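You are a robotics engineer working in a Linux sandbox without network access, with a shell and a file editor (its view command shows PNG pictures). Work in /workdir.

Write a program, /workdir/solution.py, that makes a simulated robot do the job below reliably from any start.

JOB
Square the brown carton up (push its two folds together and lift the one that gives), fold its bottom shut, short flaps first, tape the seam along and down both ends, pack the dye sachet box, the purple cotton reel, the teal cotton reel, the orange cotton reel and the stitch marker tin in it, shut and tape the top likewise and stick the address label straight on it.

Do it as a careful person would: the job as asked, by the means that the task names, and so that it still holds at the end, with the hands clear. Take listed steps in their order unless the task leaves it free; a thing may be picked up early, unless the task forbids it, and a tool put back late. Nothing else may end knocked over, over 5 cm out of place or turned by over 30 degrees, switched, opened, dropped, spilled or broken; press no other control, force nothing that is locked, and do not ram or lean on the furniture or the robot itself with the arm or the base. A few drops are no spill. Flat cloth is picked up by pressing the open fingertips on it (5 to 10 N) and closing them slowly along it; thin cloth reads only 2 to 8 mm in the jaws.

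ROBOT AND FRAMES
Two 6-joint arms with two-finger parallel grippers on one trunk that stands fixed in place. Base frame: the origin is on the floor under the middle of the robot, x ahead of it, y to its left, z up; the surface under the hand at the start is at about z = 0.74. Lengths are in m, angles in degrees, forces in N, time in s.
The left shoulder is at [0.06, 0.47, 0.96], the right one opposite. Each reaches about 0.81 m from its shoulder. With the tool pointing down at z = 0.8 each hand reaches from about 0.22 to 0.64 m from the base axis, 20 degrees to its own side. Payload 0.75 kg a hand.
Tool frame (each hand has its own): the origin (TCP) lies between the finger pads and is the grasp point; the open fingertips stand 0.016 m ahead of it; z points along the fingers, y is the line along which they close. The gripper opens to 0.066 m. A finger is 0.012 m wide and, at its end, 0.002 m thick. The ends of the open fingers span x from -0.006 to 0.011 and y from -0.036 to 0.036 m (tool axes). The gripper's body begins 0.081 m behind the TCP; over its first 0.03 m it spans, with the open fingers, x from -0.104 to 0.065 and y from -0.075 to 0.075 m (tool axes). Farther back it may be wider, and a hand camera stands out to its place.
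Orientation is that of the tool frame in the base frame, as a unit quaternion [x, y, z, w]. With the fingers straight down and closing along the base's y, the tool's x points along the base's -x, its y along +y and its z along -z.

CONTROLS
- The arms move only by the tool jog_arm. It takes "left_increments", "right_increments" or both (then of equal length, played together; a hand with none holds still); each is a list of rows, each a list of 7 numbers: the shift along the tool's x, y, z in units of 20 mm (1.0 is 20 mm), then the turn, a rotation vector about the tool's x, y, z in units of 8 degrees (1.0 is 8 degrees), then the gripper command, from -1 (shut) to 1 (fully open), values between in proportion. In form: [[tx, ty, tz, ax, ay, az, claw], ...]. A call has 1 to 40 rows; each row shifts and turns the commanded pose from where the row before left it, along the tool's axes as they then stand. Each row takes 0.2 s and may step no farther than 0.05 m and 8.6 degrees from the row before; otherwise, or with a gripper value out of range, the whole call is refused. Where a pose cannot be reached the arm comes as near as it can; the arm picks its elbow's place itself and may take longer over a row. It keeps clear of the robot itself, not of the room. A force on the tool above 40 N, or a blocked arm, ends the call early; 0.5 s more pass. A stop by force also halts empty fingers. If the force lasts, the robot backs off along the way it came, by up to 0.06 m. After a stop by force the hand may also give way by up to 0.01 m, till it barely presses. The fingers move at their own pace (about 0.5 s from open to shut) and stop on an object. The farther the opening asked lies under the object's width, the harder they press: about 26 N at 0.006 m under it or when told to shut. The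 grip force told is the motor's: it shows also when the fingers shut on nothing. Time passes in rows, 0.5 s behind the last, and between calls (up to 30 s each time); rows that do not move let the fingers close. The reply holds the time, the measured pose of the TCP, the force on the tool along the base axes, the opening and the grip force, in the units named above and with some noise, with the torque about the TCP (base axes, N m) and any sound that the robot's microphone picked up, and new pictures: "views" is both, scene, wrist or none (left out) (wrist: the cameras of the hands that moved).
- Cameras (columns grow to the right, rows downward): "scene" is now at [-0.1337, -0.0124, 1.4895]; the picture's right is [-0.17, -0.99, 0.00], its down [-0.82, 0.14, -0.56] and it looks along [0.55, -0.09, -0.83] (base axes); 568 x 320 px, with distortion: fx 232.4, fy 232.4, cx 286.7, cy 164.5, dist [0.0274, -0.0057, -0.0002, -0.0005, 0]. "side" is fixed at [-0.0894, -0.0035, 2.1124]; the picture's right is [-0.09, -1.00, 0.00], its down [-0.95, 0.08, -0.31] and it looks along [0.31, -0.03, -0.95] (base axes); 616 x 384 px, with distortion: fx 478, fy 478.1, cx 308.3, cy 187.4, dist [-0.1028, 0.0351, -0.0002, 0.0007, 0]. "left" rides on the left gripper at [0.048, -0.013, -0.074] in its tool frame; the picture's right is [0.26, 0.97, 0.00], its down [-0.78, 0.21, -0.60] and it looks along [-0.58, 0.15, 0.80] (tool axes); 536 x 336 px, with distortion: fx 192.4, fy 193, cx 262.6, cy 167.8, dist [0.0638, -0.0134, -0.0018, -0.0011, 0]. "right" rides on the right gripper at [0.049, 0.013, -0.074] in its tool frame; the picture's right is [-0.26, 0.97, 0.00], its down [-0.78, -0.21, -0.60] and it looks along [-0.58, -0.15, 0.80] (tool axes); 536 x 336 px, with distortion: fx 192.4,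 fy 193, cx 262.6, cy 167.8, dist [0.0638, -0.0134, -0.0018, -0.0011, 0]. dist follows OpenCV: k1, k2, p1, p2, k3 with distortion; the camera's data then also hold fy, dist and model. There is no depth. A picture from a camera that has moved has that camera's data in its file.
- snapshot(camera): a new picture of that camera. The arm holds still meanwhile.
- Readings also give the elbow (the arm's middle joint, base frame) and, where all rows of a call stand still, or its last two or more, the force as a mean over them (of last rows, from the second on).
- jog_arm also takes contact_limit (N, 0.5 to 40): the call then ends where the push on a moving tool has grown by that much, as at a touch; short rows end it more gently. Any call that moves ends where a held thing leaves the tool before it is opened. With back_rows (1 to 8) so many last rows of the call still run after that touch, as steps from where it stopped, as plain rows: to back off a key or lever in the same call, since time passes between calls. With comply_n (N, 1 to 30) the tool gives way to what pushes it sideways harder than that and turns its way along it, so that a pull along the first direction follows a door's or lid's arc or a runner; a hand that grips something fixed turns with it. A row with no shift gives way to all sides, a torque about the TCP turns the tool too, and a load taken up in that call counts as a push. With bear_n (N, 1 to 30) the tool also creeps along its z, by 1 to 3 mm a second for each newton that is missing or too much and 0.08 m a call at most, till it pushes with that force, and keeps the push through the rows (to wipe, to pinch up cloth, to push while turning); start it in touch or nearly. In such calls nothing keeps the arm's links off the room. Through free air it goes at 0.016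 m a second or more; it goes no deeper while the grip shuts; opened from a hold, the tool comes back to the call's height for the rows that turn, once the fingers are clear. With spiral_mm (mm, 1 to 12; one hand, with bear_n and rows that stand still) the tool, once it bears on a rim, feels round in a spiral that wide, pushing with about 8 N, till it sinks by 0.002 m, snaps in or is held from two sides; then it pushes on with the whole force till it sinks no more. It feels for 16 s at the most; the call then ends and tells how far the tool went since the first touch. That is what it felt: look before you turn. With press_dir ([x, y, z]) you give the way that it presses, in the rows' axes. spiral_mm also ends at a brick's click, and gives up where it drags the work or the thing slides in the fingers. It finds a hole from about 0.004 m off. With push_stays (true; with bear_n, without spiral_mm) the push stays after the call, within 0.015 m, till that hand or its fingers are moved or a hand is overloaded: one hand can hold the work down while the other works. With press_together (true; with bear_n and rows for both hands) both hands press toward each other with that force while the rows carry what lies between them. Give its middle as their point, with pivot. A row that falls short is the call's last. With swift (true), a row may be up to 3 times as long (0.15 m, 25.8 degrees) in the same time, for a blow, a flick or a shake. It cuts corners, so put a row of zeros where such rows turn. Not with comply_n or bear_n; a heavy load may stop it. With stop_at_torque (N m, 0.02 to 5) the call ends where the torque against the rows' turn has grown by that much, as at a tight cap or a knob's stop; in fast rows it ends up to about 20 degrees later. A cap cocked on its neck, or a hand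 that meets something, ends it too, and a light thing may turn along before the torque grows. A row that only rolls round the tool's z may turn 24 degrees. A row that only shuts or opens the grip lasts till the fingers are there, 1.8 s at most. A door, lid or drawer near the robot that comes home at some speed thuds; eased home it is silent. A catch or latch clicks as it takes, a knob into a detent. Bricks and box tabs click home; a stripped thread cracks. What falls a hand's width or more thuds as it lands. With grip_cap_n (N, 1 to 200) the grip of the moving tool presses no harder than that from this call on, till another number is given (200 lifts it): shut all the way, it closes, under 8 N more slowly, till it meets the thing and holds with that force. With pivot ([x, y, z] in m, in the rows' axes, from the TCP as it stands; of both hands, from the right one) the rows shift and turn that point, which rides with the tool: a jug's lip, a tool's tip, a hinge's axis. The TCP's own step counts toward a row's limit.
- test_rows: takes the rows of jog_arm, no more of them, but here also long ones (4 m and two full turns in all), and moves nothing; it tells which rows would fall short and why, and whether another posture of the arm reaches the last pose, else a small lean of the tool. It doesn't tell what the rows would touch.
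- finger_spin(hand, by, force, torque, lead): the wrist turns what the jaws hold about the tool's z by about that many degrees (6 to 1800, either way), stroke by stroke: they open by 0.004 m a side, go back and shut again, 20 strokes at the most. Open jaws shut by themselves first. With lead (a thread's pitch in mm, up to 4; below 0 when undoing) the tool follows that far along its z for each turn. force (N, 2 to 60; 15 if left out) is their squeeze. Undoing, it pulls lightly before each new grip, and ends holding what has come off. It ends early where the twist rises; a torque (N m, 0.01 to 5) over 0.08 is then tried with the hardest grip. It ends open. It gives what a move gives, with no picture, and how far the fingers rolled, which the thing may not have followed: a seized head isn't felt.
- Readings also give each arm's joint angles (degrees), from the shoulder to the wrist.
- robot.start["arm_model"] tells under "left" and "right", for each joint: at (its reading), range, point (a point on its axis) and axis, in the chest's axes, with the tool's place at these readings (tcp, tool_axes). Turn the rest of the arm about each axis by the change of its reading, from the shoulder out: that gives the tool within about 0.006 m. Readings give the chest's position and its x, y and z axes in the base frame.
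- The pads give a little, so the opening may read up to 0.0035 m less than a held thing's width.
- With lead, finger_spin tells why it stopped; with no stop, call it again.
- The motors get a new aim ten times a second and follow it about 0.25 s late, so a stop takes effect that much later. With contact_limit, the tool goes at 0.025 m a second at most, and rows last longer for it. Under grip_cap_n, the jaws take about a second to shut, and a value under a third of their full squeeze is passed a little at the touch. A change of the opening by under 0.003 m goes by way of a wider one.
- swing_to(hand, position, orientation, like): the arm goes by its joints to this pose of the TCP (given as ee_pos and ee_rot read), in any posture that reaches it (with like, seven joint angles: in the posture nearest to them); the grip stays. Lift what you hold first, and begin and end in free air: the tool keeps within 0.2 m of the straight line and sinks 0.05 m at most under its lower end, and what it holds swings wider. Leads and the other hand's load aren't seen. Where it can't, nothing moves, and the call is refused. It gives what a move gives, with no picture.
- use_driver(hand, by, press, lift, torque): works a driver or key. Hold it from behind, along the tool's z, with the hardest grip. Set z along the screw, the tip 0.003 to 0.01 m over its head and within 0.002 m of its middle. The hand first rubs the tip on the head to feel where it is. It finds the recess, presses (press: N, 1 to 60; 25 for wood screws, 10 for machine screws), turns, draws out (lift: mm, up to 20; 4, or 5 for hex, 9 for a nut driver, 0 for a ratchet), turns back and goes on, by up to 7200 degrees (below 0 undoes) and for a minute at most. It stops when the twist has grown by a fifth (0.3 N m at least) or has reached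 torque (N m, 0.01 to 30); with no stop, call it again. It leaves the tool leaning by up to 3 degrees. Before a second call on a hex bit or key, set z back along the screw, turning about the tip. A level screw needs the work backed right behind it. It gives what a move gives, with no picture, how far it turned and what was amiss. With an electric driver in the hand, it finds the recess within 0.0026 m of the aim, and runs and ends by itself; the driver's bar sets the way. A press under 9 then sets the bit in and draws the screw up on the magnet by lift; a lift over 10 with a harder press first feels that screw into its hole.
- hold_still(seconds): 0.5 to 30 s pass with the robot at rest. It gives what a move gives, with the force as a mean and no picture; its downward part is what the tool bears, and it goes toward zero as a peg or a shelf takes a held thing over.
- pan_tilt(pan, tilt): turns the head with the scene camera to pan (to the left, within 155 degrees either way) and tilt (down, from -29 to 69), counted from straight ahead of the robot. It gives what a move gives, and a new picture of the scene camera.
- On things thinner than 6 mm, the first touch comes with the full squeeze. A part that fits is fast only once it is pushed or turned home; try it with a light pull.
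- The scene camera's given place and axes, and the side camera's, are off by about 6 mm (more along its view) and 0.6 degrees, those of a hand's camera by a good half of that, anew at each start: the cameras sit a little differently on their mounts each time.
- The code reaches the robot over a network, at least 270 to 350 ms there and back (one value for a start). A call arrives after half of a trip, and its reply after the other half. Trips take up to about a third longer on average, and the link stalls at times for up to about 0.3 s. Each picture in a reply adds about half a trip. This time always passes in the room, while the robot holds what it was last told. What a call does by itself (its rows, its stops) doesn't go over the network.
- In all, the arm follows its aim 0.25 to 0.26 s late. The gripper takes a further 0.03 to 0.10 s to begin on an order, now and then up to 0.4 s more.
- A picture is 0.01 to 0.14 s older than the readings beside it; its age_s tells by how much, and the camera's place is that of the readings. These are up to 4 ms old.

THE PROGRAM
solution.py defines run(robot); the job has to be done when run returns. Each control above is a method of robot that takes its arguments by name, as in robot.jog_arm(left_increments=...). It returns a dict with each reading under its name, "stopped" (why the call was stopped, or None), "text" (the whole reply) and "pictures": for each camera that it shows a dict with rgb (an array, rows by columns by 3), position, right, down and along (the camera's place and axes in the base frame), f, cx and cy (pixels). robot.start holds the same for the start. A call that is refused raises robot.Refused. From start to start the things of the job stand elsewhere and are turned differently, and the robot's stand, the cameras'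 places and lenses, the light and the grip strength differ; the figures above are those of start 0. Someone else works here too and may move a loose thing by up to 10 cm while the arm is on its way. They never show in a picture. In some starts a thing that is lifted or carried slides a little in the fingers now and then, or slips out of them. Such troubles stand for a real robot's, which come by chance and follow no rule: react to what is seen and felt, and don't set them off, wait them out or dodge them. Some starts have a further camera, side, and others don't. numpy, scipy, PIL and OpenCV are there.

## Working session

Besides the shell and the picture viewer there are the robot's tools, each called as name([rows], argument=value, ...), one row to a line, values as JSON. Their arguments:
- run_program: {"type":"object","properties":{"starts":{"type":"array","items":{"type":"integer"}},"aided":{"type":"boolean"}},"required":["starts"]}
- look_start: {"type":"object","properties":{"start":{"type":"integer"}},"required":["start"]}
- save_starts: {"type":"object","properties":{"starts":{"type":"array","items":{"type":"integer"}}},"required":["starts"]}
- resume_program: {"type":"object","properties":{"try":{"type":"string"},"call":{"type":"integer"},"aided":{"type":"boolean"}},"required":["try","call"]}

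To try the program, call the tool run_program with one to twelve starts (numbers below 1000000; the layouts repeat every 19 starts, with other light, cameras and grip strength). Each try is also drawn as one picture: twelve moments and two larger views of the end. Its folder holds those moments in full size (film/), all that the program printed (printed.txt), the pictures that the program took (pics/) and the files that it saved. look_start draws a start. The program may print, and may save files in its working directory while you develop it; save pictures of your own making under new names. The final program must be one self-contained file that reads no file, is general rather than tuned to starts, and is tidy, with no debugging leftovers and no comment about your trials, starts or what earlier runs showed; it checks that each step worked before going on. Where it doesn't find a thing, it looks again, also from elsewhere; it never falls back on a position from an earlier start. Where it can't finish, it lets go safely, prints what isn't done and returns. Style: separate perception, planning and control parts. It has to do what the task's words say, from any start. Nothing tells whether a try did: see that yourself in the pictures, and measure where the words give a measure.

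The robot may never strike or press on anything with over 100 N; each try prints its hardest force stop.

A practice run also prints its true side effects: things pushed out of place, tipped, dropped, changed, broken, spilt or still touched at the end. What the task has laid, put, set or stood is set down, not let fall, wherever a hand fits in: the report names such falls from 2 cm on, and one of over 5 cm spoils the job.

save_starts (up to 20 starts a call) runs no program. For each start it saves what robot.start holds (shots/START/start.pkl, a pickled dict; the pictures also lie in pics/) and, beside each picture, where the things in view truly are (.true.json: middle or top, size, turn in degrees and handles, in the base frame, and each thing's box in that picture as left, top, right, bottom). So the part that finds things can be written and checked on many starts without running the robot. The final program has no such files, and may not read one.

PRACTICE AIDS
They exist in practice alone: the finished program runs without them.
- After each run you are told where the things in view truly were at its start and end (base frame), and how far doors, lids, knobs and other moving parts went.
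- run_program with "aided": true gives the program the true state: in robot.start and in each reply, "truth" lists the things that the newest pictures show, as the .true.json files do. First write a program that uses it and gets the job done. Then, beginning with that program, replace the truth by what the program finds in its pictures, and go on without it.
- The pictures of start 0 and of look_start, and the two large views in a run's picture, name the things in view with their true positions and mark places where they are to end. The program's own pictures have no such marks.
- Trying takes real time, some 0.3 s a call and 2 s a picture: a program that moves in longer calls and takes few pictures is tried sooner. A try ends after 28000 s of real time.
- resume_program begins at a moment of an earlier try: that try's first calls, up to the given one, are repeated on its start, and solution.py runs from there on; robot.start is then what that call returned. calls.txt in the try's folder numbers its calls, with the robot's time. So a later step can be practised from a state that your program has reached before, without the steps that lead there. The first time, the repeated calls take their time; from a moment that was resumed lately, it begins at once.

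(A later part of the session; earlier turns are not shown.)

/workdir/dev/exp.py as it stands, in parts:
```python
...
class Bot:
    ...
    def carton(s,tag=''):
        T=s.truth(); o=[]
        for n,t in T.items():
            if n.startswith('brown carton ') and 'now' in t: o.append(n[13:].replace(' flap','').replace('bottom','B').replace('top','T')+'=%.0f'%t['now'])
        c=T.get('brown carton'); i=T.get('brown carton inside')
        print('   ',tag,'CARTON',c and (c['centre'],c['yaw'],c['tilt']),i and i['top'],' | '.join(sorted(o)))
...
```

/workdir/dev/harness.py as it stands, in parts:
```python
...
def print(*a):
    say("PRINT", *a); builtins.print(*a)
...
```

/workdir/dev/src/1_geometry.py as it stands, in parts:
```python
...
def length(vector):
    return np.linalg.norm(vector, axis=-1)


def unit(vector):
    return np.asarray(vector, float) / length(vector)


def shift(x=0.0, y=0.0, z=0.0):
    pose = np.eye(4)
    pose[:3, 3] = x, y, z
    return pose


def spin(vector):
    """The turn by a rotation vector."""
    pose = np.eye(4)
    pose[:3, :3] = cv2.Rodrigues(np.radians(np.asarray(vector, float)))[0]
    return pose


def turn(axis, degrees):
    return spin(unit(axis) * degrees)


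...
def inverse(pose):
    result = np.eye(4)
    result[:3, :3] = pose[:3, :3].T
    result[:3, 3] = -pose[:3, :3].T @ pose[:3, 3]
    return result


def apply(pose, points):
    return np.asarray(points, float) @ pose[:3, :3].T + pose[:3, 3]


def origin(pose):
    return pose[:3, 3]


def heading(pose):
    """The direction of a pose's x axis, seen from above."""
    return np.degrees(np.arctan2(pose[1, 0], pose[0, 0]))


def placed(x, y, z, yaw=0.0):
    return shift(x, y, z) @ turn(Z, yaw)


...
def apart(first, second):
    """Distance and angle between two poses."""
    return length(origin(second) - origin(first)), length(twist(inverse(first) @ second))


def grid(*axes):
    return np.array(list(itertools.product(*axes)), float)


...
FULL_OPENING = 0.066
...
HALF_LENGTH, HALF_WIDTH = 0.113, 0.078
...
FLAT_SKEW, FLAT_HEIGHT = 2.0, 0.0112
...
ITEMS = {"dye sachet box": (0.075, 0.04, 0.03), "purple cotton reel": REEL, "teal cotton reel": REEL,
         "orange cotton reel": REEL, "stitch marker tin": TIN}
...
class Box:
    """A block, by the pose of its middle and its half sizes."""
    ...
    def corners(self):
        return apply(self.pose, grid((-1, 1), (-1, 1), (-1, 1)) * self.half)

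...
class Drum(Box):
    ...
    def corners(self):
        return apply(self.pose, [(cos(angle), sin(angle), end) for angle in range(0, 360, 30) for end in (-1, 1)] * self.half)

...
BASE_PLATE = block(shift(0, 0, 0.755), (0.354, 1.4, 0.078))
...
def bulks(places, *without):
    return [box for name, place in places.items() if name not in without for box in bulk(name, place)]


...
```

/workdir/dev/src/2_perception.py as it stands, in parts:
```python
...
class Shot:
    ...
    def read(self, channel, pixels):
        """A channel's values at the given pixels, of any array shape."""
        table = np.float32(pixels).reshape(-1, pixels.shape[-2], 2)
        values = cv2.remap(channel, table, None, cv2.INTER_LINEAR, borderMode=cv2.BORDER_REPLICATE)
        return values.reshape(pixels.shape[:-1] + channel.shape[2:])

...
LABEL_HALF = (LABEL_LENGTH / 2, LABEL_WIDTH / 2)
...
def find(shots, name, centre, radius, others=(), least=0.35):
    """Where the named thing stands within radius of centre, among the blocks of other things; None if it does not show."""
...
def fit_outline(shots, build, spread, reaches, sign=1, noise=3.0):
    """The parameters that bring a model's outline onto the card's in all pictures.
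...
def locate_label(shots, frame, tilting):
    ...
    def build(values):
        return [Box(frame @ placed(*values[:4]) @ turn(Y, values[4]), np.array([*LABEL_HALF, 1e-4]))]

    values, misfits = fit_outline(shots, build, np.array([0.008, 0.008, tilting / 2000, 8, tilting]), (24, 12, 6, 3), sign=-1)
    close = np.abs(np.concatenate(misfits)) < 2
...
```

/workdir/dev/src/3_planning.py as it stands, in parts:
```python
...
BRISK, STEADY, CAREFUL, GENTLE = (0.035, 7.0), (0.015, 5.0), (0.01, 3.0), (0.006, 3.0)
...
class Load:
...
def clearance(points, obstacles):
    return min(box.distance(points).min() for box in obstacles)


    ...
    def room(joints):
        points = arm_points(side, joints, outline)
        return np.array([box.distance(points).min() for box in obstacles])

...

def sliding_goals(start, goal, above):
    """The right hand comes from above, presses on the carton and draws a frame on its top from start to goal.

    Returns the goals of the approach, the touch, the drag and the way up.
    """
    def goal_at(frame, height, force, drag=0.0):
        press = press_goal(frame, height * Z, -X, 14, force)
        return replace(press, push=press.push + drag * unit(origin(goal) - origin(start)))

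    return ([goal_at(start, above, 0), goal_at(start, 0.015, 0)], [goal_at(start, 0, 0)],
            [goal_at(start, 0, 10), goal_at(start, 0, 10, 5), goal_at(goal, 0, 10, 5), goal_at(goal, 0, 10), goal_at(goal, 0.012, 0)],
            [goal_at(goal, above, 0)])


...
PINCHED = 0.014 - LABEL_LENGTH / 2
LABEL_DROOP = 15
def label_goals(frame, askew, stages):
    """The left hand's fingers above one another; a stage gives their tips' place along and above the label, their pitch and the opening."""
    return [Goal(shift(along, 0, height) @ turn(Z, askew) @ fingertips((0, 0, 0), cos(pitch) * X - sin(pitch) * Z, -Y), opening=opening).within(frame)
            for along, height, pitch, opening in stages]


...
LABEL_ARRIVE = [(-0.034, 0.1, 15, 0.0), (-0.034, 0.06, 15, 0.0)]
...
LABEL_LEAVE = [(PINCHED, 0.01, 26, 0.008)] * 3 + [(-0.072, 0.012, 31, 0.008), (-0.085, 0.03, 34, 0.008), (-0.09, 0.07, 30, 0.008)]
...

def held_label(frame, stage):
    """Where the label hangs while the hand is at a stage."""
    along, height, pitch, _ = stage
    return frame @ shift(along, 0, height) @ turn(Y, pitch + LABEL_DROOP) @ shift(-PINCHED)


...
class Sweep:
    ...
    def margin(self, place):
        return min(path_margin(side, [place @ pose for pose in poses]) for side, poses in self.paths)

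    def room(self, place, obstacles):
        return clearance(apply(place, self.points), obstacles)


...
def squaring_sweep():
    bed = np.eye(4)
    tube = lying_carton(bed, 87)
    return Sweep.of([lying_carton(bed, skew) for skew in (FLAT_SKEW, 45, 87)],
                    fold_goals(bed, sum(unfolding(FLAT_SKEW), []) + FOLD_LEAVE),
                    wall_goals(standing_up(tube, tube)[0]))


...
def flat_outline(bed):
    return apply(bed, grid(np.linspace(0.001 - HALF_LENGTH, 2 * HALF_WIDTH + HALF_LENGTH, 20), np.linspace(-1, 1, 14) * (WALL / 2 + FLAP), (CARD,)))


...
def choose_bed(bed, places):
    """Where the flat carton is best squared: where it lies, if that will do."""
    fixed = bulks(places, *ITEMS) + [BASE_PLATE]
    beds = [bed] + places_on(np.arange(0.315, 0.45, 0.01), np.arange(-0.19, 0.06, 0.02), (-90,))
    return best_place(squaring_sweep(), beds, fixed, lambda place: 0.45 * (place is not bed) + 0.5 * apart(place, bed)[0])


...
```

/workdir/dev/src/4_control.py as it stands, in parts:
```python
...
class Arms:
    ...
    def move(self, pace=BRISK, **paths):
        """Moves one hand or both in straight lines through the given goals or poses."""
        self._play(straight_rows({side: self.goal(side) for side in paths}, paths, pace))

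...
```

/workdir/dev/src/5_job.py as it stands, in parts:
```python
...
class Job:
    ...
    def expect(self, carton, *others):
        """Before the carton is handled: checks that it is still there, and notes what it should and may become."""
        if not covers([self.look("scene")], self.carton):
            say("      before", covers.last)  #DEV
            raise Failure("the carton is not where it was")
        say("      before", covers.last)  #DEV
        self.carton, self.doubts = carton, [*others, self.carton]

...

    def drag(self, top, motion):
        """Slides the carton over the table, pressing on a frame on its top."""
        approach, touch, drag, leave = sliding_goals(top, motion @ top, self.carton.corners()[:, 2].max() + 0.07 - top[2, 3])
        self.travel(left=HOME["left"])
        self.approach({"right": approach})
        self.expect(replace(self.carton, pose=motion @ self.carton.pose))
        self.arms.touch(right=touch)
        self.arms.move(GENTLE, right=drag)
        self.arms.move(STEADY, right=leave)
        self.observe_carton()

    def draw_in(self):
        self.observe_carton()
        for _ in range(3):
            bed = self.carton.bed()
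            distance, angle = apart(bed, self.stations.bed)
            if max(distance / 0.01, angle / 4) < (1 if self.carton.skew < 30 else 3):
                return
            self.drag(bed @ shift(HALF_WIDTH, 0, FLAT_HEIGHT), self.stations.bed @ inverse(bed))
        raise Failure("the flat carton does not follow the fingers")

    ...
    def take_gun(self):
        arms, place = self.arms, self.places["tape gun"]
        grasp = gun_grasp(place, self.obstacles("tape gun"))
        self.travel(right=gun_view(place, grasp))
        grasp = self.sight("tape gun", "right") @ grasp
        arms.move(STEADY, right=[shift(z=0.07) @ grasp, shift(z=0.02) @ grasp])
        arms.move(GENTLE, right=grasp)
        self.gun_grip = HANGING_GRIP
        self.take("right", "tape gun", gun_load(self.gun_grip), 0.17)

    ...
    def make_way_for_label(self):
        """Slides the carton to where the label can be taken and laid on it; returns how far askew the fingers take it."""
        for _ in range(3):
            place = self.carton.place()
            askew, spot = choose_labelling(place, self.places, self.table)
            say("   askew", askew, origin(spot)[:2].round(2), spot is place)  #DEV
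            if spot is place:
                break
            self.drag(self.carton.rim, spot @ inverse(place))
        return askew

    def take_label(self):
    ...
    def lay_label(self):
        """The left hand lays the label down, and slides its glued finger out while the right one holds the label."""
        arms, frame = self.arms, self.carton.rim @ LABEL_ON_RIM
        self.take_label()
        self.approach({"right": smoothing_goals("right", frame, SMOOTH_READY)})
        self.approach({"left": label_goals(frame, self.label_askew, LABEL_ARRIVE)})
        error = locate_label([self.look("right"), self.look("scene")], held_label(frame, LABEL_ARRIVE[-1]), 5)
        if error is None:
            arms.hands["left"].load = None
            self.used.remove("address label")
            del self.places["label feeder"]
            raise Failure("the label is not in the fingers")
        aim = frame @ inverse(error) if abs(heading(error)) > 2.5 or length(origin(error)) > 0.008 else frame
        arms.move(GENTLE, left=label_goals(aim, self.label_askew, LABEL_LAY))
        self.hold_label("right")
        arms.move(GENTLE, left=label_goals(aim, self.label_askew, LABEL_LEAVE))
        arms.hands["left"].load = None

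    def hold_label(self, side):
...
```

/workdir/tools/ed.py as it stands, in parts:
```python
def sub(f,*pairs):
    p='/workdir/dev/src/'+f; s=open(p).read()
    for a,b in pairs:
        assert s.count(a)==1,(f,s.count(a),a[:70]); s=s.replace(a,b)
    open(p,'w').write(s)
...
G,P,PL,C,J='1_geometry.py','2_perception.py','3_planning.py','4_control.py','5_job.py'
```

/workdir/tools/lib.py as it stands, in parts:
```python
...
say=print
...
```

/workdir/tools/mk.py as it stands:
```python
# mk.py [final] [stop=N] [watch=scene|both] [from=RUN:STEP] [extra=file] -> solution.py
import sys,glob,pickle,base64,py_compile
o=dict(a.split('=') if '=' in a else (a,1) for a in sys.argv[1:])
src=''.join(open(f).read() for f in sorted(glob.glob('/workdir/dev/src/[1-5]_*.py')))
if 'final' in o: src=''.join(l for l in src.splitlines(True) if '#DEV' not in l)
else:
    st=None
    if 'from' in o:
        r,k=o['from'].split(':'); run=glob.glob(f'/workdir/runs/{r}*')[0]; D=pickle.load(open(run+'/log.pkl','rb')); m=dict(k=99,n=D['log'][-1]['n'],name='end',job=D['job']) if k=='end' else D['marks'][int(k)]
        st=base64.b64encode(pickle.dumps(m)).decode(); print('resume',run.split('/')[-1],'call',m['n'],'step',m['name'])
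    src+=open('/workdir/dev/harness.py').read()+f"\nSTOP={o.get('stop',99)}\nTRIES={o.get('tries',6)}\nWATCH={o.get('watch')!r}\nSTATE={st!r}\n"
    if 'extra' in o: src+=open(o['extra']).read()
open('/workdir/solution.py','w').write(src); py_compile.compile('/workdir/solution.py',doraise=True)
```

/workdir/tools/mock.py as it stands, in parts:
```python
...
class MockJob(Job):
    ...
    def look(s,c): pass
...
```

```bash
cd /workdir; for r in runs/07[13]_* runs/06[3-9]_*; do echo "-- $r"; grep "stations" $r/log.txt | cut -c1-130; awk '/^== 2/{exit} /^   carton/' $r/log.txt | head -5; done 2>/dev/null | head -80; cat > /tmp/a.py <<'E'
exec(open('/workdir/tools/lib.py').read())
L=pickle.load(open('/workdir/dev/layouts.pkl','rb'))
for k in range(19):
    d=L[k]; b=choose_bed(d['bed'],d['places']); fixed=bulks(d['places'],*ITEMS)+[BASE_PLATE]; S=squaring_sweep()
    print(k,origin(d['bed'])[:2].round(3),round(heading(d['bed'])),'->',(origin(b)-origin(d['bed']))[:2].round(3),[(round(S.margin(b@turn(Z,a))),round(1000*S.room(b@turn(Z,a),fixed))) for a in (-8,-4,0,4,8)])
E
python3 /tmp/a.py
```

```text
-- runs/071_start0
   stations (array([ 0.4222, -0.1383]), -93) (array([ 0.385, -0.15 ]), -90) (array([0.31, 0.  ]), -90) (array([ 0.34 , -0.095]), -
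   carton [ 0.4176 -0.2127  0.7458] -93.2 2.2 [0. 0. 0. 0.]
   carton [ 0.4177 -0.2124  0.7459] -93.2 2.2 [0. 0. 0. 0.]
-- runs/071_start10
   stations (array([ 0.3928, -0.1953]), -90) (array([ 0.355, -0.17 ]), -90) (array([0.31, 0.  ]), -90) (array([ 0.345, -0.095]), -
   carton [ 0.392  -0.2702  0.7457] -90.4 2.1 [0. 0. 0. 0.]
   carton [ 0.3511 -0.2437  0.7456] -86.7 2.0 [0. 0. 0. 0.]
   carton [ 0.3472 -0.1937  0.8175] -86.4 83.6 [0. 0. 0. 0.]
-- runs/071_start15
   stations (array([ 0.438 , -0.0467]), -90) (array([ 0.438 , -0.0467]), -90) (array([0.32, 0.  ]), -90) (array([ 0.345, -0.095]),
   carton [ 0.4378 -0.1221  0.7455] -90.0 1.9 [0. 0. 0. 0.]
   carton [ 0.4786 -0.0334  0.7635] -95.5 15.9 [0. 0. 0. 0.]
   carton [ 0.479  -0.0334  0.7632] -95.4 15.7 [0. 0. 0. 0.]
   carton [ 0.4792 -0.0335  0.7632] -95.5 15.6 [0. 0. 0. 0.]
   carton [ 0.479  -0.0334  0.7633] -95.5 15.7 [0. 0. 0. 0.]
-- runs/071_start3
   stations (array([ 0.3492, -0.2448]), -90) (array([ 0.325, -0.19 ]), -90) (array([0.31, 0.  ]), -90) (array([ 0.335, -0.095]), -
   carton [ 0.3483 -0.3188  0.746 ] -90.1 2.3 [0. 0. 0. 0.]
   carton [ 0.349  -0.3195  0.7459] -90.5 2.2 [0. 0. 0. 0.]
   carton [ 0.3254 -0.2677  0.7457] -87.3 2.1 [0. 0. 0. 0.]
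   carton [ 0.3192 -0.2217  0.8174] -86.9 82.9 [0. 0. 0. 0.]
-- runs/073_start0
   stations (array([ 0.4224, -0.1383]), -93) (array([ 0.385, -0.15 ]), -90) (array([0.31, 0.  ]), -90) (array([ 0.34 , -0.095]), -
   carton [ 0.418  -0.2122  0.7457] -93.4 2.1 [0. 0. 0. 0.]
   carton [ 0.387  -0.2241  0.7455] -92.0 1.9 [0. 0. 0. 0.]
   carton [ 0.393  -0.1616  0.8171] -93.7 81.1 [0. 0. 0. 0.]
-- runs/073_start10
   stations (array([ 0.3927, -0.1951]), -90) (array([ 0.355, -0.17 ]), -90) (array([0.31, 0.  ]), -90) (array([ 0.345, -0.095]), -
   carton [ 0.3919 -0.2696  0.7457] -90.2 2.0 [0. 0. 0. 0.]
   carton [ 0.3921 -0.2695  0.7459] -90.3 2.2 [0. 0. 0. 0.]
   carton [ 0.3554 -0.2445  0.7458] -88.8 2.1 [0. 0. 0. 0.]
   carton [ 0.3536 -0.1827  0.8173] -90.1 82.2 [0. 0. 0. 0.]
-- runs/073_start13
   stations (array([ 0.3435, -0.2597]), -90) (array([ 0.315, -0.19 ]), -90) (array([0.31, 0.  ]), -90) (array([ 0.325, -0.105]), -
   carton [ 0.3432 -0.3351  0.7459] -90.3 2.2 [0. 0. 0. 0.]
   carton [ 0.3117 -0.27    0.7457] -80.2 2.0 [0. 0. 0. 0.]
   carton [ 0.3124 -0.2683  0.7458] -81.3 2.1 [0. 0. 0. 0.]
   carton [ 0.3137 -0.2638  0.7457] -82.2 2.1 [0. 0. 0. 0.]
   carton [ 0.3141 -0.2634  0.7458] -82.6 2.2 [0. 0. 0. 0.]
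-- runs/073_start15
   stations (array([ 0.4379, -0.0471]), -90) (array([ 0.4379, -0.0471]), -90) (array([0.32, 0.  ]), -90) (array([ 0.345, -0.095]),
   carton [ 0.4376 -0.1222  0.7456] -90.0 2.0 [0. 0. 0. 0.]
   carton [ 0.4414 -0.0629  0.817 ] -90.0 80.6 [0. 0. 0. 0.]
-- runs/063_start0
   stations (array([ 0.4222, -0.1385]), -93) (array([ 0.385, -0.15 ]), -90) (array([0.31, 0.  ]), -90) (array([ 0.335, -0.095]), -
-- runs/063_start10
   stations (array([ 0.391 , -0.1939]), -90) (array([ 0.355, -0.17 ]), -90) (array([0.31, 0.  ]), -90) (array([ 0.345, -0.095]), -
-- runs/063_start15
   stations (array([ 0.4383, -0.0471]), -90) (array([ 0.4383, -0.0471]), -90) (array([0.32, 0.  ]), -90) (array([ 0.345, -0.095]),
-- runs/063_start3
   stations (array([ 0.3492, -0.2448]), -90) (array([ 0.325, -0.19 ]), -90) (array([0.31, 0.  ]), -90) (array([ 0.335, -0.095]), -
    self.drag(bed @ shift(HALF_WIDTH, 0, 2 * CARD), self.stations.bed @ inverse(bed))
-- runs/067_start0
-- runs/068_start0
   stations (array([ 0.4222, -0.1383]), -93) (array([ 0.385, -0.15 ]), -90) (array([0.31, 0.  ]), -90) (array([ 0.34 , -0.095]), -
   carton [ 0.4176 -0.2126  0.7459] -93.2 2.2 [0. 0. 0. 0.]
   carton [ 0.4177 -0.2125  0.7459] -93.2 2.2 [0. 0. 0. 0.]
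-- runs/068_start10
   stations (array([ 0.3929, -0.1951]), -90) (array([ 0.355, -0.17 ]), -90) (array([0.31, 0.  ]), -90) (array([ 0.345, -0.095]), -
   carton [ 0.3925 -0.2699  0.7459] -90.4 2.2 [0. 0. 0. 0.]
   carton [ 0.3526 -0.2438  0.7459] -86.1 2.2 [0. 0. 0. 0.]
-- runs/068_start15
   stations (array([ 0.4382, -0.0471]), -90) (array([ 0.4382, -0.0471]), -90) (array([0.32, 0.  ]), -90) (array([ 0.345, -0.095]),
   carton [ 0.4379 -0.1227  0.7453] -90.1 1.8 [0. 0. 0. 0.]
-- runs/068_start3
   stations (array([ 0.3493, -0.2451]), -90) (array([ 0.325, -0.19 ]), -90) (array([0.31, 0.  ]), -90) (array([ 0.335, -0.095]), -
   carton [ 0.349  -0.3197  0.7459] -90.4 2.2 [0. 0. 0. 0.]
   carton [ 0.3262 -0.2669  0.7458] -89.7 2.1 [0. 0. 0. 0.]
-- runs/069_start3
0 [ 0.423 -0.14 ] -93 -> [-0.038 -0.01 ] [(5, 4), (8, 13), (9, 19), (11, 19), (12, 4)]
1 [ 0.309 -0.041] -99 -> [0.016 0.091] [(6, -4), (9, 6), (5, 14), (2, 7), (-2, 7)]
2 [ 0.374 -0.109] -90 -> [-0.059  0.039] [(-1, -9), (3, 0), (7, 12), (7, 7), (3, 0)]
3 [ 0.342 -0.245] -90 -> [-0.027  0.055] [(-2, -9), (2, 0), (6, 12), (9, 7), (7, 0)]
4 [ 0.337 -0.214] -73 -> [-0.002  0.044] [(1, 4), (5, 11), (9, 23), (12, 23), (9, 20)]
5 [ 0.267 -0.261] -83 -> [0.058 0.071] [(0, -2), (4, 6), (7, 22), (10, 17), (8, 10)]
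6 [ 0.299 -0.168] -92 -> [0.026 0.018] [(-1, -2), (3, 3), (7, 16), (10, 13), (7, 10)]
7 [ 0.384 -0.148] -87 -> [0.001 0.058] [(10, 21), (14, 23), (17, 20), (17, 18), (13, 17)]
8 [ 0.331 -0.031] -82 -> [-0.006  0.001] [(2, -2), (6, 6), (9, 19), (6, 17), (2, 10)]
9 [ 0.342 -0.045] -90 -> [0. 0.] [(4, 7), (8, 3), (12, 12), (9, 11), (5, 16)]
10 [ 0.392 -0.195] -90 -> [-0.037  0.045] [(4, -4), (8, 10), (12, 24), (14, 22), (11, 22)]
11 [ 0.363 -0.177] -84 -> [-0.038  0.027] [(-1, -2), (3, 6), (7, 21), (10, 17), (7, 10)]
12 [ 0.35  -0.147] -78 -> [-0.025  0.037] [(-1, -2), (3, 6), (7, 17), (10, 17), (6, 10)]
13 [ 0.336 -0.261] -90 -> [-0.021  0.071] [(-2, -9), (2, 1), (6, 9), (9, 3), (7, 0)]
14 [ 0.345 -0.122] -87 -> [0.    0.032] [(3, 9), (7, 19), (11, 19), (12, 19), (8, 20)]
15 [ 0.442 -0.045] -90 -> [0. 0.] [(14, 7), (16, 3), (18, 12), (19, 11), (18, 16)]
16 [ 0.344 -0.254] -86 -> [0.001 0.064] [(2, 9), (5, 19), (6, 19), (8, 21), (9, 9)]
17 [ 0.375 -0.177] -87 -> [0.    0.047] [(8, 26), (11, 26), (14, 26), (15, 27), (13, 30)]
18 [ 0.314 -0.103] -99 -> [ 0.011 -0.007] [(-1, -2), (3, 6), (7, 19), (10, 17), (6, 10)]
```

```bash
cd /workdir; cat tools/ed.py; cat > /tmp/e.py <<'E'
exec(open('/workdir/tools/ed.py').read())
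sub(PL,('''def sliding_goals(start, goal, above):
    """The right hand comes''','''def flat_pull(middle, goal):
    """Where shut fingers press on the flat carton to draw a frame on its middle towards a goal, and the motion to expect.

    Drawn off its middle it turns as it goes. The turn comes first; a later pull can make up for the way.
    """
    wanted, weight, gyration = inverse(middle) @ goal, 0.3, 0.112
    points = grid(np.linspace(-0.11, 0.11, 23), np.linspace(-0.04, 0.04, 17), (0,))
    turning = np.cross(Z, points) / gyration**2
    lack, ease = np.radians(heading(wanted)) - turning @ origin(wanted), weight**-2 + length(turning)**2
    best = np.argmin(np.abs(lack) / np.sqrt(ease) + 0.02 * length(points))
    way = origin(wanted) + turning[best] * lack[best] / ease[best]
    return middle @ shift(*points[best]), middle @ placed(*way, np.degrees(turning[best] @ way)) @ inverse(middle)


def sliding_goals(start, goal, above, opening):
    """The right hand comes'''),
('''        return replace(press, push=press.push + drag * unit(origin(goal) - origin(start)))''',
'''        return replace(press, push=press.push + drag * unit(origin(goal) - origin(start)), opening=opening)'''),
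('''def held_label(frame, stage):
    """Where the label hangs while the hand is at a stage."""
    along, height, pitch, _ = stage
    return frame @ shift(along, 0, height) @ turn(Y, pitch + LABEL_DROOP) @ shift(-PINCHED)''',
'''def held_label(frame, askew, stage):
    """Where the label hangs while the hand is at a stage."""
    along, height, pitch, _ = stage
    return frame @ shift(along, 0, height) @ turn(apply(turn(Z, askew), Y), pitch + LABEL_DROOP) @ shift(-PINCHED)'''))
sub(J,('''    def drag(self, top, motion):
        """Slides the carton over the table, pressing on a frame on its top."""
        approach, touch, drag, leave = sliding_goals(top, motion @ top, self.carton.corners()[:, 2].max() + 0.07 - top[2, 3])
''','''    def drag(self, top, motion, opening):
        """Slides the carton over the table, pressing on a frame on its top."""
        above = self.carton.corners()[:, 2].max() + 0.07 - top[2, 3]
        approach, touch, drag, leave = sliding_goals(top, motion @ top, above, opening)
'''),
('''        for _ in range(3):
            bed = self.carton.bed()''','''        for _ in range(5):
            bed, middle = self.carton.bed(), shift(HALF_WIDTH, 0, FLAT_HEIGHT)'''),
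('''            self.drag(bed @ shift(HALF_WIDTH, 0, FLAT_HEIGHT), self.stations.bed @ inverse(bed))''',
'''            self.drag(*flat_pull(bed @ middle, self.stations.bed @ middle), 0.0)'''),
("self.drag(self.carton.rim, spot @ inverse(place))","self.drag(self.carton.rim, spot @ inverse(place), FULL_OPENING)"),
('''        self.take_label()
        self.approach({"right": smoothing''','''        self.take_label()
        if arms.hands["left"].load is None:
            return
        self.approach({"right": smoothing'''),
("held_label(frame, LABEL_ARRIVE[-1]), 5)","held_label(frame, self.label_askew, LABEL_ARRIVE[-1]), 5)"),
("abs(heading(error)) > 2.5 or","abs(heading(error)) > 3.5 or"),
('''        arms.move(GENTLE, left=label_goals(aim, self.label_askew, LABEL_LEAVE))
        arms.hands["left"].load = None
''','''        arms.hands["left"].load = None
        arms.move(GENTLE, left=label_goals(aim, self.label_askew, LABEL_LEAVE))
'''),
('''        arms.move(STEADY, right=[shift(z=0.07) @ grasp, shift(z=0.02) @ grasp])
        arms.move(GENTLE, right=grasp)''','''        arms.move(STEADY, right=[shift(z=0.07) @ grasp, shift(z=0.05) @ grasp])
        find([self.look("right")], "tape gun", origin(self.places["tape gun"]), 0.12), say("      gun again %.2f" % find.score, np.round(apart(find.pose, self.places["tape gun"]), 3))  #DEV
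        arms.move(STEADY, right=shift(z=0.02) @ grasp)
        arms.move(GENTLE, right=grasp)'''))
sub(P,('''        return [Box(frame @ placed(*values[:4]) @ turn(Y, values[4]), np.array([*LABEL_HALF, 1e-4]))]

    values, misfits = fit_outline(shots, build, np.array([0.008, 0.008, tilting / 2000, 8, tilting]), (24, 12, 6, 3), sign=-1)''',
'''        return [Box(frame @ placed(*values[:4]) @ spin([*values[4:], 0]), np.array([*LABEL_HALF, 1e-4]))]

    spread = np.array([0.008, 0.008, tilting / 2000, 8, tilting / 2, tilting])
    values, misfits = fit_outline(shots, build, spread, (24, 12, 6, 3), sign=-1)'''))
E
python3 /tmp/e.py; cat > /tmp/a.py <<'E'
exec(open('/workdir/tools/lib.py').read())
L=pickle.load(open('/workdir/dev/layouts.pkl','rb'))
for k in range(19):
    d=L[k]; b=choose_bed(d['bed'],d['places']); m=shift(HALF_WIDTH,0,FLAT_HEIGHT); bed=d['bed']; out=[]
    for _ in range(5):
        di,an=apart(bed,b)
        if max(di/0.01,an/4)<1: break
        c,mo=flat_pull(bed@m,b@m); r=origin(inverse(bed@m)@c)[:2].round(3); bed=mo@bed
        out.append((r.tolist(),(origin(bed)-origin(b))[:2].round(3).tolist(),round(heading(bed)-heading(b),1),round(1000*clearance(flat_outline(bed),bulks(d['places'],*ITEMS)))))
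    print(k,out)
E
python3 /tmp/a.py
```

```text
def sub(f,*pairs):
    p='/workdir/dev/src/'+f; s=open(p).read()
    for a,b in pairs:
        assert s.count(a)==1,(f,s.count(a),a[:70]); s=s.replace(a,b)
    open(p,'w').write(s)
def between(f,a,b,new):
    p='/workdir/dev/src/'+f; s=open(p).read(); assert s.count(a)==1,(f,s.count(a),a); i=s.index(a); j=s.index(b,i) if b else len(s)
    open(p,'w').write(s[:i]+new+s[j:])
G,P,PL,C,J='1_geometry.py','2_perception.py','3_planning.py','4_control.py','5_job.py'
0 [([-0.02, -0.0], [0.0, -0.0], np.float64(0.0), 32)]
1 [([0.01, 0.02], [-0.0, -0.0], np.float64(0.1), 14)]
2 [([0.0, 0.0], [0.0, -0.0], np.float64(0.0), 62)]
3 [([0.0, 0.0], [0.0, 0.0], np.float64(0.0), 48)]
4 [([0.11, -0.04], [-0.005, 0.0], np.float64(0.3), 78)]
5 [([-0.01, -0.015], [-0.0, 0.0], np.float64(0.0), 57)]
6 [([0.01, 0.01], [-0.0, -0.0], np.float64(0.1), 37)]
7 [([0.0, -0.01], [-0.0, 0.0], np.float64(0.3), 60)]
8 [([0.11, 0.015], [0.0, 0.0], np.float64(-0.0), 82)]
9 []
10 [([0.0, 0.0], [0.0, -0.0], np.float64(0.0), 58)]
11 [([0.02, -0.015], [0.0, -0.0], np.float64(-0.1), 30)]
12 [([0.06, -0.015], [-0.0, 0.0], np.float64(0.0), 25)]
13 [([0.0, 0.0], [0.0, 0.0], np.float64(0.0), 7)]
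14 [([0.01, -0.02], [0.0, -0.0], np.float64(-0.0), 94)]
15 []
16 [([0.02, -0.015], [0.001, -0.0], np.float64(-0.3), 22)]
17 [([-0.02, -0.015], [-0.0, -0.0], np.float64(-0.0), 73)]
18 [([0.08, -0.015], [0.0, -0.0], np.float64(-0.0), 62)]
```

```bash
cd /workdir; python3 tools/mk.py tries=4; timeout 200 python3 tools/mock.py 4 13 2>&1 | cut -c1-200
```

```text
Traceback (most recent call last):
  File "/workdir/tools/mock.py", line 51, in <module>
    for k,(n,f) in enumerate(J.steps()): cur[0]=k; J.arms.target=None; J.persist(f,1)
                                                                       ~~~~~~~~~^^^^^
  File "/workdir/dev/src/5_job.py", line 53, in persist
    return step()
  File "/workdir/dev/src/5_job.py", line 416, in tape
    self.take_gun()
    ~~~~~~~~~~~~~^^
  File "/workdir/dev/src/5_job.py", line 401, in take_gun
    find([self.look("right")], "tape gun", origin(self.places["tape gun"]), 0.12), say("      gun again %.2f" % find.score, np.round(apart(find.pose, self.places["tape gun"]), 3))  #DEV
    ~~~~^^^^^^^^^^^^^^^^^^^^^^^^^^^^^^^^^^^^^^^^^^^^^^^^^^^^^^^^^^^^^^^^^^^^^^^^^
  File "/workdir/dev/src/2_perception.py", line 245, in find
    pose, _ = match(shots, PATTERNS[name], centre, radius, yaws, 0.004, others)
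              ~~~~~^^^^^^^^^^^^^^^^^^^^^^^^^^^^^^^^^^^^^^^^^^^^^^^^^^^^^^^^^^^^
  File "/workdir/dev/src/2_perception.py", line 225, in match
    distances = [length(chart.points - shot.eye) for shot in shots]
                                       ^^^^^^^^
AttributeError: 'NoneType' object has no attribute 'eye'
```

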